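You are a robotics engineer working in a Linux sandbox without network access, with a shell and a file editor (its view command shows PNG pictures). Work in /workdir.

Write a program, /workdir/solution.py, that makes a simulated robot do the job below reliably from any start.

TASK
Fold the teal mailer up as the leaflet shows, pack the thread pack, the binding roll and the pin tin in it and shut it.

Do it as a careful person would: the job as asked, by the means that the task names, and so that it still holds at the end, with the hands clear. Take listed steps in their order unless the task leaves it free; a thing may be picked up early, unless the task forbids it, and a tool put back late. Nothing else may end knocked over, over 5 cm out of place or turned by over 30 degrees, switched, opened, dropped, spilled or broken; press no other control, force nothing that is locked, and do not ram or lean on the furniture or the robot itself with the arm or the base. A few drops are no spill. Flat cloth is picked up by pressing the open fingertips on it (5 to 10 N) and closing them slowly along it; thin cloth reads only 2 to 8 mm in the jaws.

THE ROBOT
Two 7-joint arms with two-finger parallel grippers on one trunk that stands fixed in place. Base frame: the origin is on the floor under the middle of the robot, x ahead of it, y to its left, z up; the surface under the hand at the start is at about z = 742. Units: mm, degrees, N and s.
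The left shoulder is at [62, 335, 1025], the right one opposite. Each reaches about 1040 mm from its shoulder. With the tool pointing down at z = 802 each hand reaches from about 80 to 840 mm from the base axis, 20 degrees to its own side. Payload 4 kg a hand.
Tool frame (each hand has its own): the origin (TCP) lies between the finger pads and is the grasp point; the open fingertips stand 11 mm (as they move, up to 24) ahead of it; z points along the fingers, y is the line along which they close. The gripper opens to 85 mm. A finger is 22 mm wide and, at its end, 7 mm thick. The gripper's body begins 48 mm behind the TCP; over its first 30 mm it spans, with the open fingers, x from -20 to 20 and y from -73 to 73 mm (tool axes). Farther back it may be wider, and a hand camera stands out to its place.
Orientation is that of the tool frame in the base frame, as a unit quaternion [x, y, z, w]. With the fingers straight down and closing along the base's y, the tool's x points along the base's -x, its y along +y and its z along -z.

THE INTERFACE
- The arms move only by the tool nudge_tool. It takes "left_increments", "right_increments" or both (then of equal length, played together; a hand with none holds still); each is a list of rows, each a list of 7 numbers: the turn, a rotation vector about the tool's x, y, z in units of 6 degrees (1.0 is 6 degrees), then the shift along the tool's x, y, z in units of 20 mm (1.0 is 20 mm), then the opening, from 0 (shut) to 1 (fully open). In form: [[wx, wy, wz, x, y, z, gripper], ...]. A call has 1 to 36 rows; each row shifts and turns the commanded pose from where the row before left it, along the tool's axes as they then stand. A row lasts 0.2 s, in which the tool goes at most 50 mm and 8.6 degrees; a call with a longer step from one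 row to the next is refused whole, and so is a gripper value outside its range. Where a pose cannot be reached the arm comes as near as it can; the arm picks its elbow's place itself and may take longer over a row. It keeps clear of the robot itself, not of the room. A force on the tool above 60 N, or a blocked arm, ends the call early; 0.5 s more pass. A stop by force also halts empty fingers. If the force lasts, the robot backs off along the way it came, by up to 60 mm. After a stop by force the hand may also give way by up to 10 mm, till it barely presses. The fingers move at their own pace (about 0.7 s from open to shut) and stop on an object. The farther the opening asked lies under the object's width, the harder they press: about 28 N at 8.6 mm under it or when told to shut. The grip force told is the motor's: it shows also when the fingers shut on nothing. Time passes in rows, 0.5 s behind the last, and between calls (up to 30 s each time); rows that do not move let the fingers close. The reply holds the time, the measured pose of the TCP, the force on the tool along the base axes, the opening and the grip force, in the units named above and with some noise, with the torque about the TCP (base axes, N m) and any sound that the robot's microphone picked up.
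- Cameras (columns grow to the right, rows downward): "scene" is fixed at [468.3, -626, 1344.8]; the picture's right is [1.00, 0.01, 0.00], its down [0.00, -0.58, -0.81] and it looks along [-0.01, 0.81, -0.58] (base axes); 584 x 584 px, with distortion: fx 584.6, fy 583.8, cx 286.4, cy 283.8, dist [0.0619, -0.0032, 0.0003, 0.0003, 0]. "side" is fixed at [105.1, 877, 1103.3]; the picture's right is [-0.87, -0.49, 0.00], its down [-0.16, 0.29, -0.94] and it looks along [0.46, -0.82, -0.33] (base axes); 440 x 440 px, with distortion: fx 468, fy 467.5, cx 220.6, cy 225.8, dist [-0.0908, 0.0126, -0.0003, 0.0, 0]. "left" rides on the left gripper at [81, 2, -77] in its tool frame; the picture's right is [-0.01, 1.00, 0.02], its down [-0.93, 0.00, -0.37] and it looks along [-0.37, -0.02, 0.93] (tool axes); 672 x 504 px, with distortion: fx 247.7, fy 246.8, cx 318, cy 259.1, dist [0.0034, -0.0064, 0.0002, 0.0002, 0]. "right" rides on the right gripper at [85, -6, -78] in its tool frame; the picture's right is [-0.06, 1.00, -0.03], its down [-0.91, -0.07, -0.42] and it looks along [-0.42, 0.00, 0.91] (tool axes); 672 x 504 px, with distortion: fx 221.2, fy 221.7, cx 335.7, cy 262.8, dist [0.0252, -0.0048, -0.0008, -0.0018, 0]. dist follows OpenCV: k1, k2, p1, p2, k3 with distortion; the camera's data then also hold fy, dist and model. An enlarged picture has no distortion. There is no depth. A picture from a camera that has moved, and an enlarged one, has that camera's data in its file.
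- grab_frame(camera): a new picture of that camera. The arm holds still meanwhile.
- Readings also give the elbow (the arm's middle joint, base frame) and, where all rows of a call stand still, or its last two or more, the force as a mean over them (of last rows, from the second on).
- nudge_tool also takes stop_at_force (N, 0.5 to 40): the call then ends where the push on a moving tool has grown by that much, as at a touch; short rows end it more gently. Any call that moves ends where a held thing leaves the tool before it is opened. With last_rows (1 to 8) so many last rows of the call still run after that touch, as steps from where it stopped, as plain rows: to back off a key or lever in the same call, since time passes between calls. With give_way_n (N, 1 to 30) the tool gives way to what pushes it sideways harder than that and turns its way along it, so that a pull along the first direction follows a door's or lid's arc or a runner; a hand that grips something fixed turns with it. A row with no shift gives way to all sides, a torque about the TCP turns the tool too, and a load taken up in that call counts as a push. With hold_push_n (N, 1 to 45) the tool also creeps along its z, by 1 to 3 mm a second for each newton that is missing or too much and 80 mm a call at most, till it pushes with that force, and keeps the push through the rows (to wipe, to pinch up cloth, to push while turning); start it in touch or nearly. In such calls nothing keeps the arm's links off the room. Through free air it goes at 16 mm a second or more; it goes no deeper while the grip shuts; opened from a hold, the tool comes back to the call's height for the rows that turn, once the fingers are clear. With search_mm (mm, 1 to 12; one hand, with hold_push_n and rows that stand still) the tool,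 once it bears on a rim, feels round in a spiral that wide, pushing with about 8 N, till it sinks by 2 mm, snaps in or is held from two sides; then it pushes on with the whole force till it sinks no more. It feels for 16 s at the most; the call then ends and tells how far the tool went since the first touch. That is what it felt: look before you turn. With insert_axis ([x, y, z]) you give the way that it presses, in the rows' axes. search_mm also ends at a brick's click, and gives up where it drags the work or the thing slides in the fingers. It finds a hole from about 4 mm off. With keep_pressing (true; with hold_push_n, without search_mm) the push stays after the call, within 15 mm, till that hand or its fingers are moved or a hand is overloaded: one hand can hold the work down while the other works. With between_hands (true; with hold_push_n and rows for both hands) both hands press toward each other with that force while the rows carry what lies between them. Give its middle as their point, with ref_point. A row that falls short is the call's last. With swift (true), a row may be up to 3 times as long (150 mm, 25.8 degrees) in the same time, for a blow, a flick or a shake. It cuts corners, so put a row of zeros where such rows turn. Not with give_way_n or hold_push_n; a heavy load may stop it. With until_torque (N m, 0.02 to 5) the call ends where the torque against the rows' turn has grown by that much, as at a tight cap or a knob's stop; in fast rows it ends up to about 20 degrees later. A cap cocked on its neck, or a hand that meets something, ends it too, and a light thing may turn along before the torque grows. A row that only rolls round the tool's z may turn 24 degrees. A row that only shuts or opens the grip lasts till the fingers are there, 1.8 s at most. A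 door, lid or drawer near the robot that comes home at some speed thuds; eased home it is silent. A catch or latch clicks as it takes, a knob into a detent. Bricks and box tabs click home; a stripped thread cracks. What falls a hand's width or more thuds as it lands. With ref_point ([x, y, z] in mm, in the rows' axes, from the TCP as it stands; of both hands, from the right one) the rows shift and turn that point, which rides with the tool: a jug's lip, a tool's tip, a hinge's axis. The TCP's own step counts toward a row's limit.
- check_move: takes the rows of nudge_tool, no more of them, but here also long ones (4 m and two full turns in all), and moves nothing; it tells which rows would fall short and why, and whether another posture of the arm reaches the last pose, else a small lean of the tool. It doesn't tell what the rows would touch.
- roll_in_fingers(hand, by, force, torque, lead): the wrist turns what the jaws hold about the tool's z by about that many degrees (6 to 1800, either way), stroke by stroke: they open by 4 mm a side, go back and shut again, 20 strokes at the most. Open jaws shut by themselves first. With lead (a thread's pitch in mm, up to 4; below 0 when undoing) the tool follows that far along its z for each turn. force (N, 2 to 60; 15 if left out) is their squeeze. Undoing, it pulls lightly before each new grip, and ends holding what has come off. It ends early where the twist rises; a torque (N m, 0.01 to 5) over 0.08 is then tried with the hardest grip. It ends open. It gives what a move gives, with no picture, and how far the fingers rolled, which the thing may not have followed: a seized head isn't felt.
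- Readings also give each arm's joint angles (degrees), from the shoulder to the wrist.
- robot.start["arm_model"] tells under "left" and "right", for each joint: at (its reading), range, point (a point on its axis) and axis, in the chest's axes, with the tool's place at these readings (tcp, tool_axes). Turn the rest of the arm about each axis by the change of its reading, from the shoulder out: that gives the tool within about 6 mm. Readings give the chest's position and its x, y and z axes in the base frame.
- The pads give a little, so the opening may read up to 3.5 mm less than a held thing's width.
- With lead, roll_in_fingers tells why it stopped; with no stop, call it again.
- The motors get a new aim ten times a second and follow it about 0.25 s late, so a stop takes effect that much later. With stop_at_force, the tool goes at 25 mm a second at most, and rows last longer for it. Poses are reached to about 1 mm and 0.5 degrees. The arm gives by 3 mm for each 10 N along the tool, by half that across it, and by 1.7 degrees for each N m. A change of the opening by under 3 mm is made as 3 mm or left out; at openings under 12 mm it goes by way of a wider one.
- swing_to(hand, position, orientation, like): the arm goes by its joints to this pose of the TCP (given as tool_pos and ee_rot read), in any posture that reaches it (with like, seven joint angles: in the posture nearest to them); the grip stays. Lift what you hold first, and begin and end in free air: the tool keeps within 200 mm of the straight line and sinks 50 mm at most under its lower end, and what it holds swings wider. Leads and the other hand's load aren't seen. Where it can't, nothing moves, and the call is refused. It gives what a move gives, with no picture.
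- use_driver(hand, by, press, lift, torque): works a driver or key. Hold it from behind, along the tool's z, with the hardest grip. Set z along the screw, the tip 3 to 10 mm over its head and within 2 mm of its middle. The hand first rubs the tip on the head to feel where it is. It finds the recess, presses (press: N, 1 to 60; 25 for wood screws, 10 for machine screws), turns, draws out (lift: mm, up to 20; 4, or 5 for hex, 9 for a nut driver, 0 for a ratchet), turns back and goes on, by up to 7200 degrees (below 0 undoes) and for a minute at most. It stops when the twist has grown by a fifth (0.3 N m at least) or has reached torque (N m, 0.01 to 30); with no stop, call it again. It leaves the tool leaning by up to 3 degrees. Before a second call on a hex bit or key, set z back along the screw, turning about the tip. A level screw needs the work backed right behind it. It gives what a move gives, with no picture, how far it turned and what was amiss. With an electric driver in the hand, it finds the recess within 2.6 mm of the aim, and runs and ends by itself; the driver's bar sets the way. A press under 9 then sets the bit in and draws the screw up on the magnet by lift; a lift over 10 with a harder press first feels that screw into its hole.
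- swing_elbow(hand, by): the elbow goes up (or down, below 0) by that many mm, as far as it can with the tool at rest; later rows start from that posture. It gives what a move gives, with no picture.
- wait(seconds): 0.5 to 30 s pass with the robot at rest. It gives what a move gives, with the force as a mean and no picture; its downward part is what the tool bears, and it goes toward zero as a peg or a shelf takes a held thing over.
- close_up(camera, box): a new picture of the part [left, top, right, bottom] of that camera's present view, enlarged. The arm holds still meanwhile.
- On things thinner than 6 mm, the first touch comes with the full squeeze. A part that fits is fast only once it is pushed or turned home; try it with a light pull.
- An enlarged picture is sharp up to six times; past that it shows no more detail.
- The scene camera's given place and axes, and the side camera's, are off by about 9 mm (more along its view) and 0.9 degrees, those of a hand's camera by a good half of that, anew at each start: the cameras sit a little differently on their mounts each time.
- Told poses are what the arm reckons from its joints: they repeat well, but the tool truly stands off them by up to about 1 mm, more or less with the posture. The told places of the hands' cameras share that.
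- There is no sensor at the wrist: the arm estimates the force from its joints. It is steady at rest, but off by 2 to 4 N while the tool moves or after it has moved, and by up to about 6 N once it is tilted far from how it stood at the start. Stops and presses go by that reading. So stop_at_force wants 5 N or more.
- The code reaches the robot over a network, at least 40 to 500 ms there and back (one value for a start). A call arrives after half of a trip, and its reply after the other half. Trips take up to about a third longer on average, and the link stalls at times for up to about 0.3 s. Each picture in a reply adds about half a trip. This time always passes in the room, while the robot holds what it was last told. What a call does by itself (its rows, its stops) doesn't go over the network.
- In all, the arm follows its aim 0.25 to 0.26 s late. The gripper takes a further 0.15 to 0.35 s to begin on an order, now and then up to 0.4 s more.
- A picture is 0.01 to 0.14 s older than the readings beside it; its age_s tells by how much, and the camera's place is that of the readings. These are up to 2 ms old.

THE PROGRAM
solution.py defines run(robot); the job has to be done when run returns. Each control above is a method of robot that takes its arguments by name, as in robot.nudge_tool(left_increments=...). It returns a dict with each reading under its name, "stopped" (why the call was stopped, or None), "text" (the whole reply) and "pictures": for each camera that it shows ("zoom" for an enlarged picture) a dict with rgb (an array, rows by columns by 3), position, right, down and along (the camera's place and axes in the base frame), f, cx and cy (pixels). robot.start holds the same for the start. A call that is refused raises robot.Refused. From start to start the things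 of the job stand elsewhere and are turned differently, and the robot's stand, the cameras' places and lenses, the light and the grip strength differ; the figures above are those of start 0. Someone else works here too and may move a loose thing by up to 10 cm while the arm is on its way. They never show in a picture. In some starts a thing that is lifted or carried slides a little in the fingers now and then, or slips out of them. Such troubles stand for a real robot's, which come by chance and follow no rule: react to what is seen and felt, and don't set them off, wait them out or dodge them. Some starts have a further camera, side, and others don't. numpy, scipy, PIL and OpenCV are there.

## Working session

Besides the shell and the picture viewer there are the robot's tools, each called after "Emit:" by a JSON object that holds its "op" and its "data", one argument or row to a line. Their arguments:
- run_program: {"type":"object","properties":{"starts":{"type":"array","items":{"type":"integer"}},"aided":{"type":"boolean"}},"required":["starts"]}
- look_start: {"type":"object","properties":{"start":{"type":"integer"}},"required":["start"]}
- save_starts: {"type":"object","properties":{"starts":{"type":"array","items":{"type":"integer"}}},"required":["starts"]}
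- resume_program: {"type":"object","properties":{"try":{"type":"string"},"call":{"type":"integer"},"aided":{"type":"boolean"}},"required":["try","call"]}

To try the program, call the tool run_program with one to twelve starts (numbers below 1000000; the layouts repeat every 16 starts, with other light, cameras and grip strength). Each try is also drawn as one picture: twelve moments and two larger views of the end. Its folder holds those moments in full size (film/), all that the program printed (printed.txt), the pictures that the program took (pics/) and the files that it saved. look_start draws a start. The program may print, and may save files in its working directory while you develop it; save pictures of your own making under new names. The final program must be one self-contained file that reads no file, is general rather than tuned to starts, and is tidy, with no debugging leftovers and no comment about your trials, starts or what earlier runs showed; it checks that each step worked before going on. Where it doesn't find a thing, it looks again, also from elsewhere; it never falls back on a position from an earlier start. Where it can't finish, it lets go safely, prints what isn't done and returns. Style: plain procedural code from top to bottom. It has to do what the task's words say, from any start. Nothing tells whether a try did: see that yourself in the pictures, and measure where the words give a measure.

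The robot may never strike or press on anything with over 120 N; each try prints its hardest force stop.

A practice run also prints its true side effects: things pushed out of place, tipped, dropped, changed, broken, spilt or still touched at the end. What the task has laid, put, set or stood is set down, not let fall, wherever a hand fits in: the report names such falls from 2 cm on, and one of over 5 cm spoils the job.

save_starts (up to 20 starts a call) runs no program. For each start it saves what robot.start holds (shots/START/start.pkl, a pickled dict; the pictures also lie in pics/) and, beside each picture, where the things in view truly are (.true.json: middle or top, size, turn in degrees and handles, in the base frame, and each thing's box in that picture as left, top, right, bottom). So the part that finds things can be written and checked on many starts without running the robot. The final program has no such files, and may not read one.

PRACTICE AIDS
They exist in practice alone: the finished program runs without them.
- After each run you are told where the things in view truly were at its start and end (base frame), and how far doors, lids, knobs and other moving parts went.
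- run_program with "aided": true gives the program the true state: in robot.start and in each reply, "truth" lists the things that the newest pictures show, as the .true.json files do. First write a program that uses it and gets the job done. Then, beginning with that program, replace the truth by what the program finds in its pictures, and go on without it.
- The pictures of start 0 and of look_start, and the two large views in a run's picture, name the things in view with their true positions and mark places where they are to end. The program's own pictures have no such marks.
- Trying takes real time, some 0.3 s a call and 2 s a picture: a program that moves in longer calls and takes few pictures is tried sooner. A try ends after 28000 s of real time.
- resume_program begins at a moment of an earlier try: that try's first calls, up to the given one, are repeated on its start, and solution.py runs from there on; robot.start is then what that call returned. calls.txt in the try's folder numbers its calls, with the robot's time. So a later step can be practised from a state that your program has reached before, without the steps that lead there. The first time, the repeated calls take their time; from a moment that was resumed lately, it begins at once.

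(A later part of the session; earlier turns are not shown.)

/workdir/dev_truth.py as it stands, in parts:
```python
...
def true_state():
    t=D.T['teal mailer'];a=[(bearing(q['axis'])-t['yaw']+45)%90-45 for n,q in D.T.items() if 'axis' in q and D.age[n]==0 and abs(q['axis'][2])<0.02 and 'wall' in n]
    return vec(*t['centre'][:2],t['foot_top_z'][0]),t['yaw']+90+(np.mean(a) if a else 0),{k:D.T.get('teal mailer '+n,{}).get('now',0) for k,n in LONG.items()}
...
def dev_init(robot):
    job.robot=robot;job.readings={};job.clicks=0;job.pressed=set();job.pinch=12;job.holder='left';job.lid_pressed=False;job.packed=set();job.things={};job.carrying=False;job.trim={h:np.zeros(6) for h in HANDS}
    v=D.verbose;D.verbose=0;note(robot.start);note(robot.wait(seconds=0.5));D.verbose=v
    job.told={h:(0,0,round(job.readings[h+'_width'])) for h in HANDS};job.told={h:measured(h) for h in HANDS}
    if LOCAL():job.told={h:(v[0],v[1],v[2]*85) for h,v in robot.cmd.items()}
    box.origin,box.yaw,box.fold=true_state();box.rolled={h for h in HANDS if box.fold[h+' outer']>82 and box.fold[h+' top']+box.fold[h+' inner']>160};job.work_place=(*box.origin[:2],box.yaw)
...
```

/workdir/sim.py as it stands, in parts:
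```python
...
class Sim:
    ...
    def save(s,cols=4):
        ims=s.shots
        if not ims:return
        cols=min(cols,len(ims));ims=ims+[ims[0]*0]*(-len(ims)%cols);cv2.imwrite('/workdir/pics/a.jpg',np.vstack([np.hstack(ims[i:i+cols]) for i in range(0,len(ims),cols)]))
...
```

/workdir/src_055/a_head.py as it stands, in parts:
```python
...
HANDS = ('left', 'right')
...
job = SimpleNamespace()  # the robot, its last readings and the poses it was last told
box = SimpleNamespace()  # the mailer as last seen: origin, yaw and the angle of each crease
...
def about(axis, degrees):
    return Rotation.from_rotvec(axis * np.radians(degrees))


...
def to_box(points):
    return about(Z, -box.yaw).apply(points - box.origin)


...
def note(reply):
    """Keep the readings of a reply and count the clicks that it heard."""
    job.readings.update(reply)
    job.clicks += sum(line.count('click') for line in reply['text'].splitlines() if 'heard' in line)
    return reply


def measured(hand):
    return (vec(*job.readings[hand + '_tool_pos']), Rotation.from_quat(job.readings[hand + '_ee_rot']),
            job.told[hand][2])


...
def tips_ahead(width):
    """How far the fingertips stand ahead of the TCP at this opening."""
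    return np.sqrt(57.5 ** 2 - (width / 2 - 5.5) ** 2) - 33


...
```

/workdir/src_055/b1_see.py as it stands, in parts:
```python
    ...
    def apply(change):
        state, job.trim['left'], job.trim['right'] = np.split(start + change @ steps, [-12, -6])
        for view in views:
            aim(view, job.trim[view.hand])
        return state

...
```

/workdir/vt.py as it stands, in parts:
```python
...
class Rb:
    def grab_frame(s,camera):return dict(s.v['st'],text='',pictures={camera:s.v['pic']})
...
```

```bash
cd /workdir && cat src/a_head.py
```

```text
"""Fold the teal mailer, pack the binding roll, the pin tin and the thread pack in it, and shut it.

Lengths are in mm, angles in degrees. Places on the mailer are given in its own frame:
the origin is on the table under the middle of its floor, u runs toward the lid,
v to the left and z up. A waypoint is (TCP, rotation, opening) in the base frame.
"""
import re
from contextlib import suppress
from functools import partial
from itertools import product
from types import SimpleNamespace

import cv2
import numpy as np
from scipy.optimize import least_squares
from scipy.spatial import ConvexHull
from scipy.spatial.transform import Rotation

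U, V, Z = np.eye(3)
HANDS = ('left', 'right')
SIDE = {'left': 1, 'right': -1}
OTHER = {'left': 'right', 'right': 'left'}
SHOULDER = {'left': np.array([62, 335, 1025.0]), 'right': np.array([62, -335, 1025.0])}
REACH = 710  # from the shoulder to the wrist
WRIST = 310  # from the wrist to the TCP
POSTURE = {'left': [-82, 55, -78, 83, 2, 90, 98], 'right': [-51, 41, -83, 112, -14, 39, 77]}
ELBOW_HEIGHT = {'left': 1160, 'right': 1240}
BEST_PLACE = (430, 220)  # where both arms reach the mailer best
HALF = 1.35  # half the thickness of the board
EAR_IN = 80  # how far an ear has to stay folded for the side wall to roll over it
TRIES = 5
TEAL = 0.15  # how much a pixel of the mailer lacks red at least
TRIM_LEEWAY = (1, 1, 1, 0.1, 0.1, 0.1)  # how readily a fit shifts and turns a hand's camera
COARSE = 3  # silhouettes are compared at every third pixel

job = SimpleNamespace()  # the robot, its last readings and the poses it was last told
box = SimpleNamespace()  # the mailer as last seen: origin, yaw and the angle of each crease


class Trouble(Exception):
    """A step cannot go on as planned."""


def vec(*values):
    return np.array(values, float)


def cos(degrees):
    return np.cos(np.radians(degrees))


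def sin(degrees):
    return np.sin(np.radians(degrees))


def unit(vectors):
    return vectors / (np.linalg.norm(vectors, axis=-1, keepdims=True) + 1e-12)


def about(axis, degrees):
    return Rotation.from_rotvec(axis * np.radians(degrees))


def bearing(direction):
    return np.degrees(np.arctan2(direction[1], direction[0]))


def to_base(points):
    return box.origin + about(Z, box.yaw).apply(points)


def to_box(points):
    return about(Z, -box.yaw).apply(points - box.origin)


# ---------------------------------------------------------------- moving the hands

def note(reply):
    """Keep the readings of a reply and count the clicks that it heard."""
    job.readings.update(reply)
    job.clicks += sum(line.count('click') for line in reply['text'].splitlines() if 'heard' in line)
    return reply


def measured(hand):
    return (vec(*job.readings[hand + '_tool_pos']), Rotation.from_quat(job.readings[hand + '_ee_rot']),
            job.told[hand][2])


def push_on(hand, direction=Z):
    """The force on a hand along a direction of the mailer's frame."""
    return about(Z, box.yaw).apply(direction) @ job.readings[hand + '_contact_force']


def tips_ahead(width):
    """How far the fingertips stand ahead of the TCP at this opening."""
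    return np.sqrt(57.5 ** 2 - (width / 2 - 5.5) ** 2) - 33


def pointing(along, camera_side):
    z = unit(along)
    x = unit(camera_side - z * (z @ camera_side))
    return Rotation.from_matrix(np.c_[x, np.cross(z, x), z])


def attitude(hand, back, out, spin):
    """A hand that leans toward the lid by `back` and to its own side by `out`.

    Its camera faces the lid at spin 0, the other hand at spin 90 and the front at spin 180.
    """
    up = unit(vec(np.tan(np.radians(back)), SIDE[hand] * np.tan(np.radians(out)), 1))
    lean = about(unit(np.cross(Z, up)), np.degrees(np.arccos(min(1, up[2]))))
    return lean * about(Z, -SIDE[hand] * spin) * about(U, 180)


def tips_at(point, turn, width=0, pad=None):
    """The waypoint with the fingertips' middle at a point of the mailer's frame.

    With `pad`, the tip of the pad that lies in that direction is put there instead.
    """
    offset = vec(0, 0 if pad is None else np.sign(turn.apply(V) @ pad) * width / 2, tips_ahead(width))
    return to_base(vec(*point) - turn.apply(offset)), about(Z, box.yaw) * turn, width


def finger_extent(turn, direction):
    """How far the shut fingertips reach from their middle in a direction."""
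    return np.abs(turn.inv().apply(direction)) @ vec(11, 7, 0)


def shifted(waypoint, by=(0, 0, 0), width=None):
    tcp, turn, old_width = waypoint
    return tcp + about(Z, box.yaw).apply(vec(*by)), turn, old_width if width is None else width


def swung(waypoint, pivot, axis, degrees):
    """A waypoint turned about a line of the mailer's frame."""
    turn, centre = about(about(Z, box.yaw).apply(axis), degrees), to_base(vec(*pivot))
    return centre + turn.apply(waypoint[0] - centre), turn * waypoint[1], waypoint[2]


def strain(hand, waypoints):
    """By how much the wrist would come too near to the shoulder, too far from it or too far across."""
    wrists = np.array([tcp - turn.apply(WRIST * Z) for tcp, turn, _ in waypoints])
    spans = np.linalg.norm(wrists - SHOULDER[hand], axis=1)
    return max(0, 275 - spans.min(), spans.max() - REACH, np.max(-SIDE[hand] * wrists[:, 1]) - 175)


def easiest(hand, options, path_of):
    """The first of the options whose path strains the arm least."""
    return min(options, key=lambda option: strain(hand, path_of(option)))


def lean_to_reach(hand, point):
    return easiest(hand, range(0, 31, 3), lambda out: [tips_at(point, attitude(hand, 0, out, 0))])


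def row_between(a, b):
    turn = np.degrees((a[1].inv() * b[1]).as_rotvec()) / 6
    shift = a[1].inv().apply(b[0] - a[0]) / 20
    return [float(x) for x in (*turn, *shift, np.clip(b[2] / 85, 0, 1))]


def between(a, b, share):
    turn = Rotation.from_rotvec((a[1].inv() * b[1]).as_rotvec() * share)
    return a[0] + (b[0] - a[0]) * share, a[1] * turn, a[2] + (b[2] - a[2]) * share


def apart(a, b):
    return np.linalg.norm(a[0] - b[0]), np.degrees((a[1].inv() * b[1]).magnitude())


def move(step=35, **paths):
    """Take one hand or both through their waypoints, by at most `step` mm a row."""
    goals = [{**job.told, **dict(zip(paths, poses))} for poses in zip(*paths.values())]
    hands, hitches = list(paths), 0
    while goals:
        rows = [dict(job.told)]
        for goal in goals:
            last = rows[-1]
            count = int(np.ceil(max(1, np.max([apart(last[hand], goal[hand]) for hand in HANDS] / vec(step, 8)))))
            rows += [{hand: between(last[hand], goal[hand], (k + 1) / count) for hand in HANDS} for k in range(count)]
        rows, goals = rows[:37], rows[37:]
        reply = note(job.robot.nudge_tool(**{
            hand + '_increments': [row_between(a[hand], b[hand]) for a, b in zip(rows, rows[1:])] for hand in hands}))
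        job.told.update(rows[-1])
        if reply['stopped'] or 'out of reach' in reply['text']:
            hands = HANDS if reply['stopped'] else hands  # a stop also slackens the hand that holds the work
            job.told.update({hand: measured(hand) for hand in hands})
            gaps = [max(sum(apart(job.told[hand], row[hand])) for hand in paths) for row in rows]
            hitches += 1
            # Card that springs out from between the pads ends a call, but does no harm.
            short = np.array(re.findall(r'short by ([\d.]+) mm and ([\d.]+)', reply['text']), float)
            harmless = 'left the tool' in reply['text'] or (not reply['stopped'] and (short < 6).all())
            if not harmless or hitches > 5:
                raise Trouble(reply['stopped'] or 'a hand could not reach')
            if reply['stopped']:
                goals = rows[int(np.argmin(gaps)):] + goals


def travel(**paths):
    """Move through free air, and make sure that the hands stand where they were sent."""
    for _ in range(3):
        move(**paths)
        paths = {hand: path[-1:] for hand, path in paths.items()
                 if (apart(measured(hand), path[-1]) > vec(2, 1)).any()}
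        if not paths:
            return
        job.told.update({hand: measured(hand) for hand in paths})


def set_jaws(hand, width):
    move(**{hand: [shifted(job.told[hand], width=width)] * 3})


def feel_toward(hand, waypoint, force):
    """Go slowly to a waypoint, or till the hand meets something; tells how far short it stopped."""
    count = int(np.clip(apart(job.told[hand], waypoint)[0] / 5, 1, 36))
    poses = [between(job.told[hand], waypoint, k / count) for k in range(count + 1)]
    rows = [row_between(a, b) for a, b in zip(poses, poses[1:])]
    reply = note(job.robot.nudge_tool(stop_at_force=force, **{hand + '_increments': rows}))
    job.told[hand] = measured(hand) if reply['stopped'] else waypoint
    return apart(job.told[hand], waypoint)[0]


def lookout(hand, away=230, height=170, out=52, spin=90):
    """A waypoint, clear of the mailer, from which a hand's camera sees all of it."""
    place = vec(max(box.origin[0] - 20, 400), box.origin[1] + SIDE[hand] * away, box.origin[2] + height)
    return place, attitude(hand, 0, out, spin), 85


def set_elbow(hand, height):
    by = height - job.readings[hand + '_elbow'][2]
    if abs(by) > 15:
        with suppress(job.robot.Refused):
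            note(job.robot.swing_elbow(hand=hand, by=float(by)))


def take_posture():
    """Swing both arms, high over the table, into a posture with the elbows out and the wrists unwound."""
    waiting = list(HANDS)
    for away in (260, 300, 360):
        for hand in tuple(waiting):
            tcp, turn, _ = lookout(hand, away, 310)
            with suppress(job.robot.Refused):
                reply = note(job.robot.swing_to(hand=hand, position=tcp.tolist(),
                                                orientation=turn.as_quat().tolist(), like=POSTURE[hand]))
                job.told[hand] = measured(hand)
                if not reply['stopped']:
                    waiting.remove(hand)


def clear_hands():
    """Bring both hands to their lookouts, with the elbows out, which leaves the wrists room to turn."""
    for _ in range(2):
        travel(**{hand: [lookout(hand)] for hand in HANDS})
        for hand in HANDS:
            set_elbow(hand, ELBOW_HEIGHT[hand])
        if all(job.readings[hand + '_joint angles'][2] < 0 for hand in HANDS):
            return
        take_posture()


def let_go():
    """Set down what is carried, open the hands and draw them back and up."""
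    if job.carrying:
        feel_toward('right', shifted(job.told['right'], -110 * Z), 6)
        job.carrying = False
    for hand in (OTHER[job.holder], job.holder):
        job.told[hand] = tcp, turn, width = measured(hand)
        back = tcp - turn.apply(70 * Z), turn, min(85, width + 20)
        for path in ([(tcp, *back[1:])] * 3, [back], [shifted(back, max(0, 250 - to_box(back[0])[2]) * Z)]):
            with suppress(Trouble):
                move(**{hand: path})
```

```bash
cd /workdir && cat dev_truth.py; cat sm lg; cat recs.py | head -60
```

```text
# ---- dev: logging, recording, truth instead of vision
import builtins,pickle,sys,traceback
np.set_printoptions(precision=1,suppress=True,linewidth=200)
LONG={'front':'front wall','back':'back wall','lid':'lid','tuck':'tuck flap'}
for _h in HANDS:LONG.update({_h+' front ear':_h+' front ear',_h+' back ear':_h+' back ear',_h+' outer':_h+' outer wall',_h+' top':_h+' wall top',_h+' inner':_h+' inner wall',_h+' wing':_h+' lid wing'})
SHORT={k:(k[0].upper() if k in('front','back') else k if ' ' not in k else ''.join(w[0] for w in k.split())) for k in LONG}
D=SimpleNamespace(T={},age={},shown={},stage='',n=0,rec=False,verbose=True,hands=HANDS,views=[],watch=0,calls=0)
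LOCAL=lambda:type(job.robot).__name__=='Sim'
def log(*a):
    if not D.verbose:return
    if LOCAL():return builtins.print(*a)
    with open('log.txt','a') as f: builtins.print(*a,file=f)
def print(*a):
    log('>>',*a)
    if not LOCAL():builtins.print(*a)
_note=note
def note(r):
    D.calls+=1
    for h in HANDS:
        q=r.get(h+'_joint angles')
        if q is not None and not LOCAL():
            with open('joints.txt','a') as f:builtins.print(D.calls,D.stage.replace(' ','_') or '-',h,*q,file=f)
            if max(abs(q[0]),abs(q[2]),abs(q[4]),abs(q[6]))>172 or abs(q[1])>105 or not 8<q[3]<142 or abs(q[5])>114:log('   LIMIT',h,np.round(q))
    for t in r.get('truth',[]):D.T[t['name']]=t;D.age[t['name']]=0
    for t in r.get('truth',[]):
        if t['name'].endswith(' ear') and 'axis' in t and 'teal mailer' in D.T:
            a=about(Z,-D.T['teal mailer']['yaw']-90).apply(t['axis']);k='front' if 'front' in t['name'] else 'back';n=f'teal mailer {k} wall'
            if abs(a[2])>0.2 and D.age.get(n,1):
                a*=np.sign(a[2]);D.T[n]={'now':np.degrees(np.arctan2(a[2],a[0]*(1 if k=='back' else -1)))};D.age[n]=0.5
    extra=[l for l in r['text'].split('\n') if l and not l.startswith(('clock','left_','right_','chest','stops so far','left joints','right joints','picture','Picture'))]
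    if extra and not r.get('pictures'): log('   !',[e.replace('hand out of reach, approached as far as the arm can','OOR')[:130] for e in extra])
    return _note(r)
def true_state():
    t=D.T['teal mailer'];a=[(bearing(q['axis'])-t['yaw']+45)%90-45 for n,q in D.T.items() if 'axis' in q and D.age[n]==0 and abs(q['axis'][2])<0.02 and 'wall' in n]
    return vec(*t['centre'][:2],t['foot_top_z'][0]),t['yaw']+90+(np.mean(a) if a else 0),{k:D.T.get('teal mailer '+n,{}).get('now',0) for k,n in LONG.items()}
def rep(tag=''):
    now={}
    if 'teal mailer' in D.T:o,yaw,f=true_state();now={SHORT[k]:v for k,v in f.items()};now.update(x=o[0],y=o[1],yaw=yaw,tilt=D.T['teal mailer'].get('tilt',0))
    ch={k:v for k,v in now.items() if abs(v-D.shown.get(k,0))>1.9};D.shown.update(ch);i=lambda v:','.join(f'{x:.0f}' for x in v+0.01);R=job.readings
    s=[f"{h[0]}[{i(to_box(measured(h)[0]+measured(h)[1].apply(Z*tips_ahead(R[h+'_width']))))}] f[{i(about(Z,-box.yaw).apply(R[h+'_contact_force']))}] w{R[h+'_width']:.0f}" for h in D.hands if ch or np.linalg.norm(R[h+'_contact_force'])>8]
    if s:log(tag,f"t{R['clock']:.0f}",*s[:1 if len(s)==1 else 0],'|',*[f'{k}={v:.0f}' for k,v in ch.items()])
_move=move
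def move(step=35,**paths):
    for k in D.age:D.age[k]+=1
    f=sys._getframe(1);D.hands=list(paths)
    try:_move(step=step,**paths)
    finally:
        if f.f_code.co_name!='travel' and D.watch and not LOCAL():note(job.robot.wait(seconds=0.5))
        rep(f.f_code.co_name[:12])
_carry_out=carry_out
def carry_out(action,moved,is_done):
    def act(attempt):
        D.stage=getattr(action,'func',action).__name__+''.join(' '+a for a in getattr(action,'args',()))
        log('==',D.stage,attempt,'call',D.calls)
        if hasattr(job.robot,'stage'):job.robot.stage=D.stage
        action(attempt)
    _carry_out(act,moved,is_done)
def raw_view(hand):
    if LOCAL() or not D.rec:return None
    p=dict(note(job.robot.grab_frame(camera=hand))['pictures'][hand]);p['png']=cv2.imencode('.png',p.pop('rgb'))[1]
    return dict(hand=hand,pic=p,st={k:v for k,v in job.readings.items() if k not in('pictures','truth','arm_model')})
def record(fn,args,views):
    if LOCAL():return
    note(job.robot.wait(seconds=0.5))
    if D.rec:D.n+=1;pickle.dump(dict(fn=fn,args=args,stage=D.stage,views=views,T=D.T,age=D.age,state=true_state(),prior=(box.origin,box.yaw,box.fold)),open(f'rec{D.n:02d}.pkl','wb'))
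def true_locate(moved=(),least_quality=0,fn='locate',views=None):
    record(fn,moved,views or [raw_view(h) for h in HANDS]);box.origin,box.yaw,box.fold=true_state();box.rolled={h for h in HANDS if box.fold[h+' outer']>82 and box.fold[h+' top']+box.fold[h+' inner']>160};rep(fn)
def true_thing(name,views,near=None,radius=1e9):
    if views is not D.views:record('thing',(name,near,radius),views);D.views=views
    t=D.T.get(name)
    if not t or near is not None and np.linalg.norm((t['centre']-near)[:2])>radius:return False
    job.things[name]=SimpleNamespace(middle=vec(*t['centre']),yaw=t['yaw'],size=vec(*t['size']));log('thing',name,to_box(vec(*t['centre'])),round(t['yaw']-box.yaw)%180,t['size'],t.get('tilt'),'age',D.age[name]);return True
def true_still(name,view):
    record('still',(name,),[view]);return np.linalg.norm(D.T[name]['centre']-job.things[name].middle)<4
def use_truth():
    globals().update(locate=true_locate,take_view=raw_view,find_blank=partial(true_locate,fn='find_blank'),calibrate=lambda v:true_locate(fn='calibrate',views=v),find_thing=true_thing,still_there=true_still)
def use_vision(aided=True):
    G=globals();tv,lo,ft,stl,ca,fq=take_view,locate,find_thing,still_there,calibrate,fit_quality;D.last=[]
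    def tv2(hand):
        v=tv(hand);p=dict(job.readings['pictures'][hand]);p['png']=cv2.imencode('.png',p.pop('rgb'))[1]
        v.raw=dict(hand=hand,pic=p,st={k:x for k,x in job.readings.items() if k not in('pictures','truth','arm_model')});D.last=D.last[-1:]+[v];return v
    def rec(fn,args,views):
        if aided:record(fn,args,[v.raw for v in views])
        else:D.n+=1;pickle.dump(dict(fn=fn,args=args,stage=D.stage,views=[v.raw for v in views],trim=job.trim,rolled=box.rolled,prior=(box.origin,box.yaw,box.fold)),open(f'urec{D.n:02d}.pkl','wb'))
    def fq2(*a):D.q=fq(*a);return D.q
    def show(p):
        s=box_state();N=STATE[:4]+[SHORT[k] for k in CREASES];t=s
        if aided:o,y,f=true_state();t=np.r_[o,y,[f[k] if D.age.get('teal mailer '+LONG[k],9)<1 else box.fold[k] for k in CREASES]]
        log(f'  see{D.n} q{D.q:.2f}',*[f'{n}={a:.0f}'+(f'({a-c:+.0f})' if abs(a-c)>tol else '') for n,a,b,c,tol in zip(N,s,p,t,[1.9]*4+[2.9]*4+[6]*12) if abs(a-b)>2.5 or abs(a-c)>tol*1.5])
    def lo2(m,**kw):
        p=box_state()
        for k in D.age:D.age[k]+=1
        try:lo(m,**kw)
        finally:rec('locate',m,D.last);show(p)
    def ca2(views):
        ok=ca(views);rec('calibrate' if len(views)>2 else 'find_blank',(),views)
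        if len(views)>2:show(box_state()*0)
        return ok
    def ft2(name,views,near,radius):
        ok=ft(name,views,near,radius)
        if views[0] is not D.views:rec('thing',(name,near,radius),views);D.views=views[0]
        if ok and len(views)>1:t=job.things[name];log(f'  thing{D.n}',name,to_box(t.middle).round(),t.size.round(),f'm{t.misfit:.1f}',t.middle-D.T[name]['centre'] if name in D.T else '')
        elif not ok and radius>100:log(f'  thing{D.n}',name,'NOT FOUND')
        return ok
    def stl2(name,view):
        ok=stl(name,view);rec('still',(name,),[view])
        if not ok:log('  NOT still there')
        return ok
    G.update(take_view=tv2,locate=lo2,find_thing=ft2,still_there=stl2,calibrate=ca2,fit_quality=fq2);D.rec=True
def dev_init(robot):
    job.robot=robot;job.readings={};job.clicks=0;job.pressed=set();job.pinch=12;job.holder='left';job.lid_pressed=False;job.packed=set();job.things={};job.carrying=False;job.trim={h:np.zeros(6) for h in HANDS}
    v=D.verbose;D.verbose=0;note(robot.start);note(robot.wait(seconds=0.5));D.verbose=v
    job.told={h:(0,0,round(job.readings[h+'_width'])) for h in HANDS};job.told={h:measured(h) for h in HANDS}
    if LOCAL():job.told={h:(v[0],v[1],v[2]*85) for h,v in robot.cmd.items()}
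    box.origin,box.yaw,box.fold=true_state();box.rolled={h for h in HANDS if box.fold[h+' outer']>82 and box.fold[h+' top']+box.fold[h+' inner']>160};job.work_place=(*box.origin[:2],box.yaw)
def do(first,last=None):
    S=[n for n,*_ in list_steps()];a=[i for i,n in enumerate(S) if first in n][0];b=[i for i,n in enumerate(S) if (last or first) in n][0]
    for i,(n,*s) in enumerate(list_steps()):
        if a<=i<=b:carry_out(*s)
_run=run
#!/bin/bash
# sm NNN: retries, troubles and vision errors
for r in runs/$1_*; do echo "# ${r#runs/}: $(grep -E '^== .* [1-9] call' $r/log.txt | sed 's/== //;s/ call /@/' | tr '\n' ';')"; awk '/^==/{s=$2" "$3} /^>> (Try|Stop)|NOT|Traceback|Error|LIMIT|OOR|q0\.[0-6]/{print "   " s ": " $0}' $r/log.txt | cut -c1-${W:-130} | awk '{k=$1$2$3$4$5; if(k!=p)print; p=k}'; done
#!/bin/bash
for d in /workdir/runs/$1; do echo "# $(basename $d)"; find $d -name log.txt | xargs cat | cut -c1-${W:-200} | grep -E "${2:-.}"; done
import pickle,glob,cv2,numpy as np
def load(f):
    r=pickle.load(open(f,'rb'))
    for v in r['views']:v['pic']['rgb']=cv2.imdecode(v['pic']['png'],1)
    return r
def files(run):return sorted(glob.glob(f'runs/{run}/rec*.pkl'),key=lambda f:int(f.split('rec')[1][:-4]))
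def montage(ims,cols,w=None,out='pics/a.jpg'):
    if w:ims=[cv2.resize(i,(w,int(w*ims[0].shape[0]/ims[0].shape[1])),interpolation=cv2.INTER_AREA) for i in ims]
    while len(ims)%cols:ims.append(ims[0]*0)
    cv2.imwrite(out,np.vstack([np.hstack(ims[i:i+cols]) for i in range(0,len(ims),cols)])[:,:,::-1],[1,88])
```

```bash
cd /workdir && python3 -c "
from PIL import Image
d='runs/055_start1024/pics/'
n=['190_left','191_right','210_left','211_right','233_left','234_right']
W=Image.new('RGB',(1344,1512))
for i,x in enumerate(n): W.paste(Image.open(d+x+'.png'),(i%2*672,i//2*504))
W.save('pics/a.jpg',quality=88)"
```

```text
(no output)
```

View /workdir/pics/a.jpg

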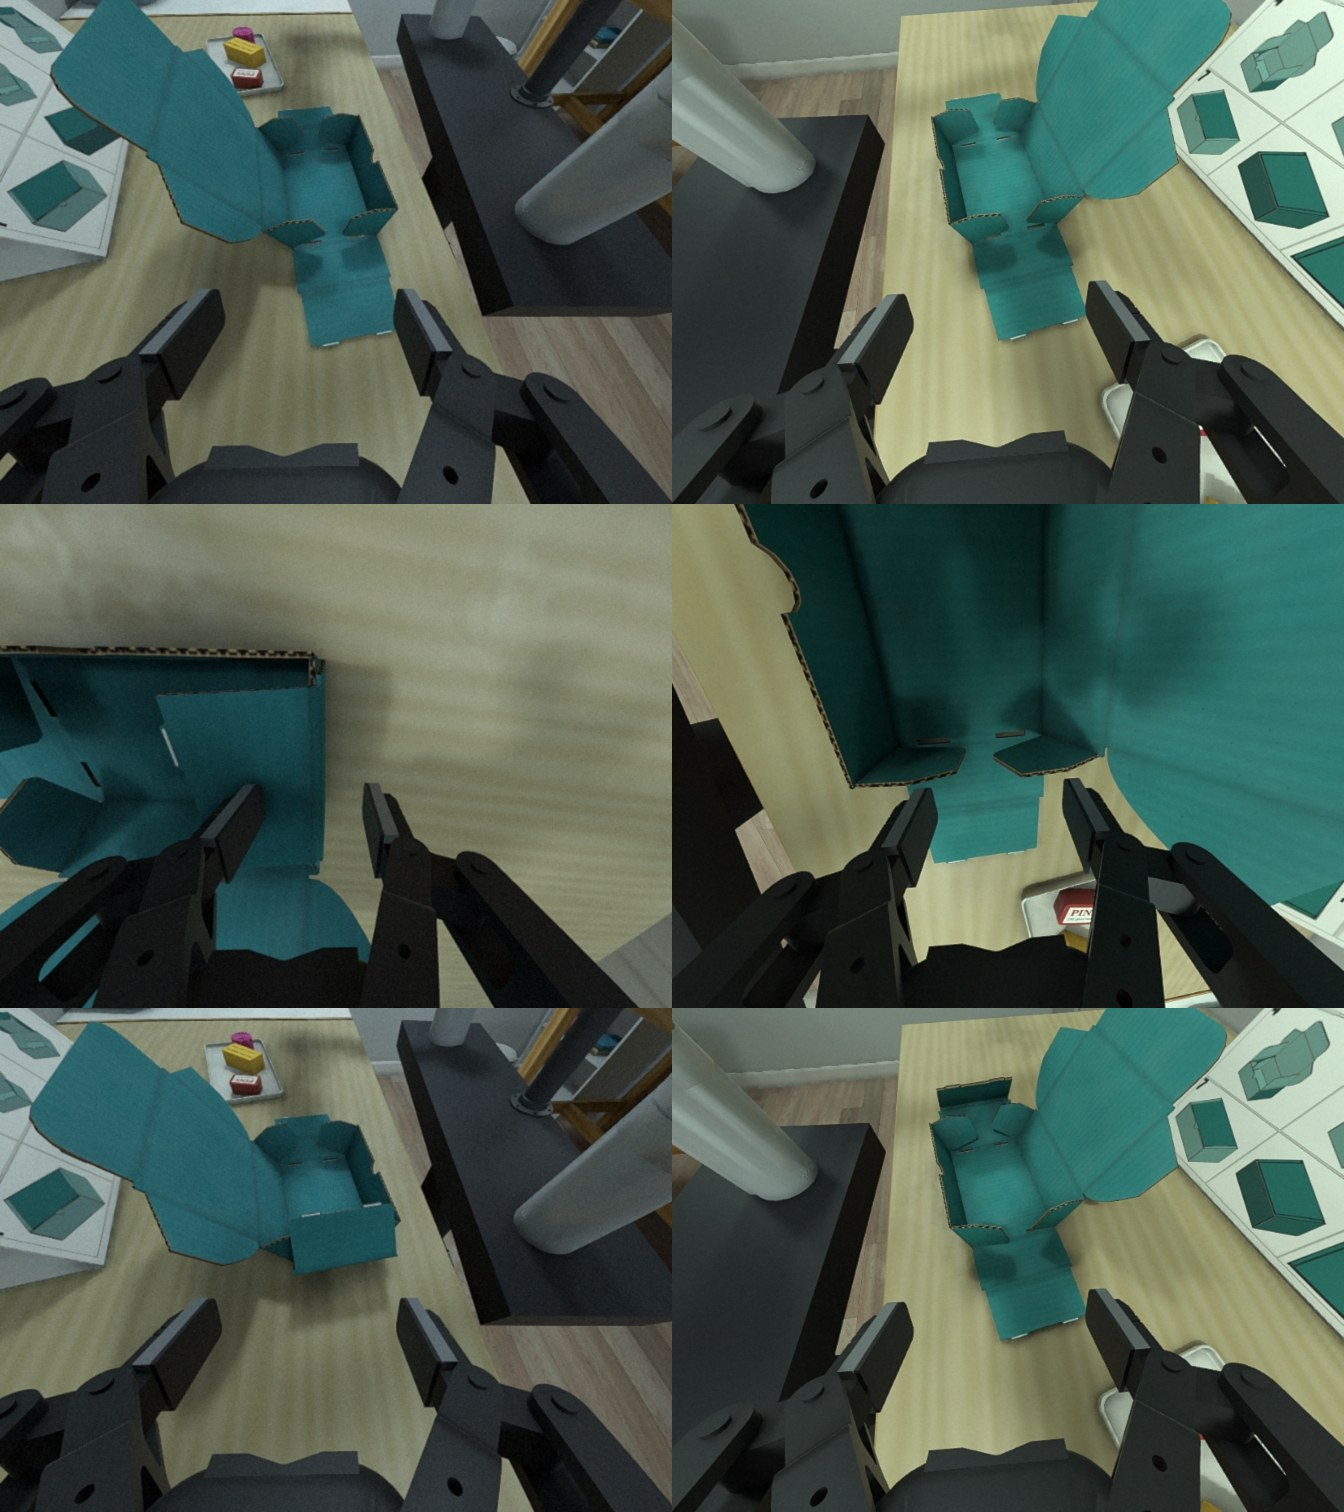

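```bash
cd /workdir && cat > dev_peek.py <<'EOF'
def peek(robot):
    dev_init(robot)
    for c in ('left','right','scene'):
        note(robot.grab_frame(camera=c))
    box.origin,box.yaw,box.fold=true_state()
    log('true',box.origin,box.yaw,{SHORT[k]:round(v,1) for k,v in box.fold.items()}, D.T['teal mailer'].get('tilt'))
    R=job.readings
    for h in HANDS:
        t=measured(h);log(h,'tips',to_box(t[0]+t[1].apply(Z*tips_ahead(R[h+'_width']))),'w',R[h+'_width'],'f',about(Z,-box.yaw).apply(R[h+'_contact_force']),'axes',(about(Z,-box.yaw)*t[1]).as_matrix().T.round(2).tolist())
EOF
./mk 'peek(robot)' dev_peek.py
```

```text
(no output)
```

Emit:
{"op": "resume_program", "data": {
  "try": "055_start1024",
  "call": 184,
  "aided": true
}}

```text
start 1024: the program ran to its end; ended at 367 s after 4 calls; force stops 0; side effects: kit right front ear is still touched; kit left side is still touched; kit right back ear is still touched; kit left inner is still touched; picture: runs/056_start1024/film.png
truly, at the start (base frame, mm): teal mailer middle [373.0, 242.0, 744.0], turned -93.0 degrees; thread pack middle [588.0, -123.0, 760.0], turned -33.0 degrees; teal mailer inside top [377.0, 242.0, 745.0], turned -93.0 degrees; binding roll middle [605.0, -203.0, 760.0], turned 21.0 degrees; pin tin middle [566.0, -18.0, 757.0], turned -5.0 degrees; teal mailer back wall middle [462.0, 237.0, 744.0], turned to -0.0 degrees (shut 90.0, open 0.0); teal mailer lid middle [548.0, 232.0, 744.0], turned to -0.0 degrees (shut 90.0, open 0.0); teal mailer right lid wing middle [543.0, 123.0, 744.0], turned to 0.0 degrees (shut 90.0, open 0.0); teal mailer right back ear middle [453.0, 116.0, 744.0], turned to 0.0 degrees (shut 90.0, open 0.0); teal mailer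 left lid wing middle [556.0, 340.0, 744.0], turned to 0.0 degrees (shut 90.0, open 0.0); teal mailer left back ear middle [468.0, 358.0, 744.0], turned to 0.0 degrees (shut 90.0, open 0.0); teal mailer tuck flap middle [632.0, 227.0, 744.0], turned to -0.0 degrees (shut 90.0, open 0.0); teal mailer right outer wall middle [366.0, 114.0, 744.0], turned to -0.0 degrees (shut 90.0, open 0.0); teal mailer left outer wall middle [381.0, 370.0, 744.0], turned to -0.0 degrees (shut 90.0, open 0.0); order tray middle [596.0, -107.0, 748.0], turned -162.0 degrees; teal mailer right wall top middle [364.0, 82.0, 744.0], turned to 0.0 degrees (shut 90.0, open 0.0)
truly, at the end (base frame, mm): teal mailer middle [399.0, 289.0, 744.0], turned -78.0 degrees; thread pack middle [588.0, -123.0, 760.0], turned -33.0 degrees; teal mailer inside top [403.0, 290.0, 745.0], turned -78.0 degrees; binding roll middle [605.0, -203.0, 760.0], turned 21.0 degrees; pin tin middle [566.0, -18.0, 757.0], turned -5.0 degrees; teal mailer left inner wall middle [384.0, 360.0, 793.0], turned to 97.2 degrees (shut 90.0, open 0.0); teal mailer left outer wall middle [379.0, 386.0, 773.0], turned to 88.7 degrees (shut 90.0, open 0.0); teal mailer left wall top middle [379.0, 385.0, 806.0], turned to 26.2 degrees (shut 90.0, open 0.0); teal mailer left front ear middle [346.0, 375.0, 773.0], turned to 89.4 degrees (shut 90.0, open 0.0); teal mailer left back ear middle [422.0, 391.0, 779.0], turned to 89.0 degrees (shut 90.0, open 0.0); teal mailer right front ear middle [385.0, 182.0, 773.0], turned to 74.0 degrees (shut 90.0, open 0.0); teal mailer right back ear middle [463.0, 199.0, 779.0], turned to 76.7 degrees (shut 90.0, open 0.0); teal mailer right outer wall middle [425.0, 164.0, 744.0],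 turned to 0.6 degrees (shut 90.0, open 0.0); teal mailer right wall top middle [432.0, 132.0, 744.0], turned to 0.8 degrees (shut 90.0, open 0.0); teal mailer front wall middle [340.0, 277.0, 773.0], turned to 87.4 degrees (shut 90.0, open 0.0); teal mailer right lid wing middle [517.0, 202.0, 855.0], turned to 1.0 degrees (shut 90.0, open 0.0)
truly, parts that move: teal mailer back wall turns from 90 (shut) to 0 (open) degrees: -0 at the start, -0 to 141.8 on the way, 69.5 at the end; teal mailer lid turns from 90 (shut) to 0 (open) degrees: -0 at the start, -0.6 to 6.1 on the way, -0.6 at the end; teal mailer right lid wing turns from 90 (shut) to 0 (open) degrees: 0 at the start, 0 to 1.1 on the way, 1 at the end; teal mailer right back ear turns from 90 (shut) to 0 (open) degrees: 0 at the start, -6.8 to 167 on the way, 76.7 at the end; teal mailer left lid wing turns from 90 (shut) to 0 (open) degrees: 0 at the start, 0 to 11.4 on the way, 9.6 at the end; teal mailer left back ear turns from 90 (shut) to 0 (open) degrees: 0 at the start, -6.8 to 169.1 on the way, 89 at the end; teal mailer tuck flap turns from 90 (shut) to 0 (open) degrees: -0 at the start, -0 to -0 on the way, 0 at the end; teal mailer right outer wall turns from 90 (shut) to 0 (open) degrees: -0 at the start, -0 to 5.8 on the way, 0.6 at the end
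```

```bash
cd /workdir && cat runs/056_start1024/log.txt; ls runs/056_start1024/pics; python3 -c "
from PIL import Image
import glob
d='runs/056_start1024/pics/'
n=sorted(glob.glob(d+'*.png'))[-3:-1]
W=Image.new('RGB',(1344,504))
for i,x in enumerate(n): W.paste(Image.open(x),(i%2*672,i//2*504))
W.save('pics/a.jpg',quality=88)"
```

```text
true [399. 289. 742.] 11.534620653644708 {'F': 87.4, 'B': np.float64(70.8), 'lid': 0, 'tuck': 0, 'lfe': 89.4, 'lbe': 89.0, 'lo': 88.7, 'lt': 26.2, 'li': 97.2, 'lw': 0, 'rfe': 74.0, 'rbe': 76.7, 'ro': 0.6, 'rt': 0.8, 'ri': 0, 'rw': 1.0} 0
left tips [-0.6 83.5 19.3] w 51.2 f [-0.5 -1.2  4. ] axes [[-1.0, 0.01, -0.09], [0.01, 1.0, -0.0], [0.09, -0.0, -1.0]]
right tips [   0.3 -105.6   50.7] w 32.4 f [-0.3 -0.3  9.1] axes [[0.01, 1.0, 0.04], [1.0, -0.02, 0.08], [0.08, 0.04, -1.0]]
223_left.json
223_left.png
224_right.json
224_right.png
225_scene.json
225_scene.png
```

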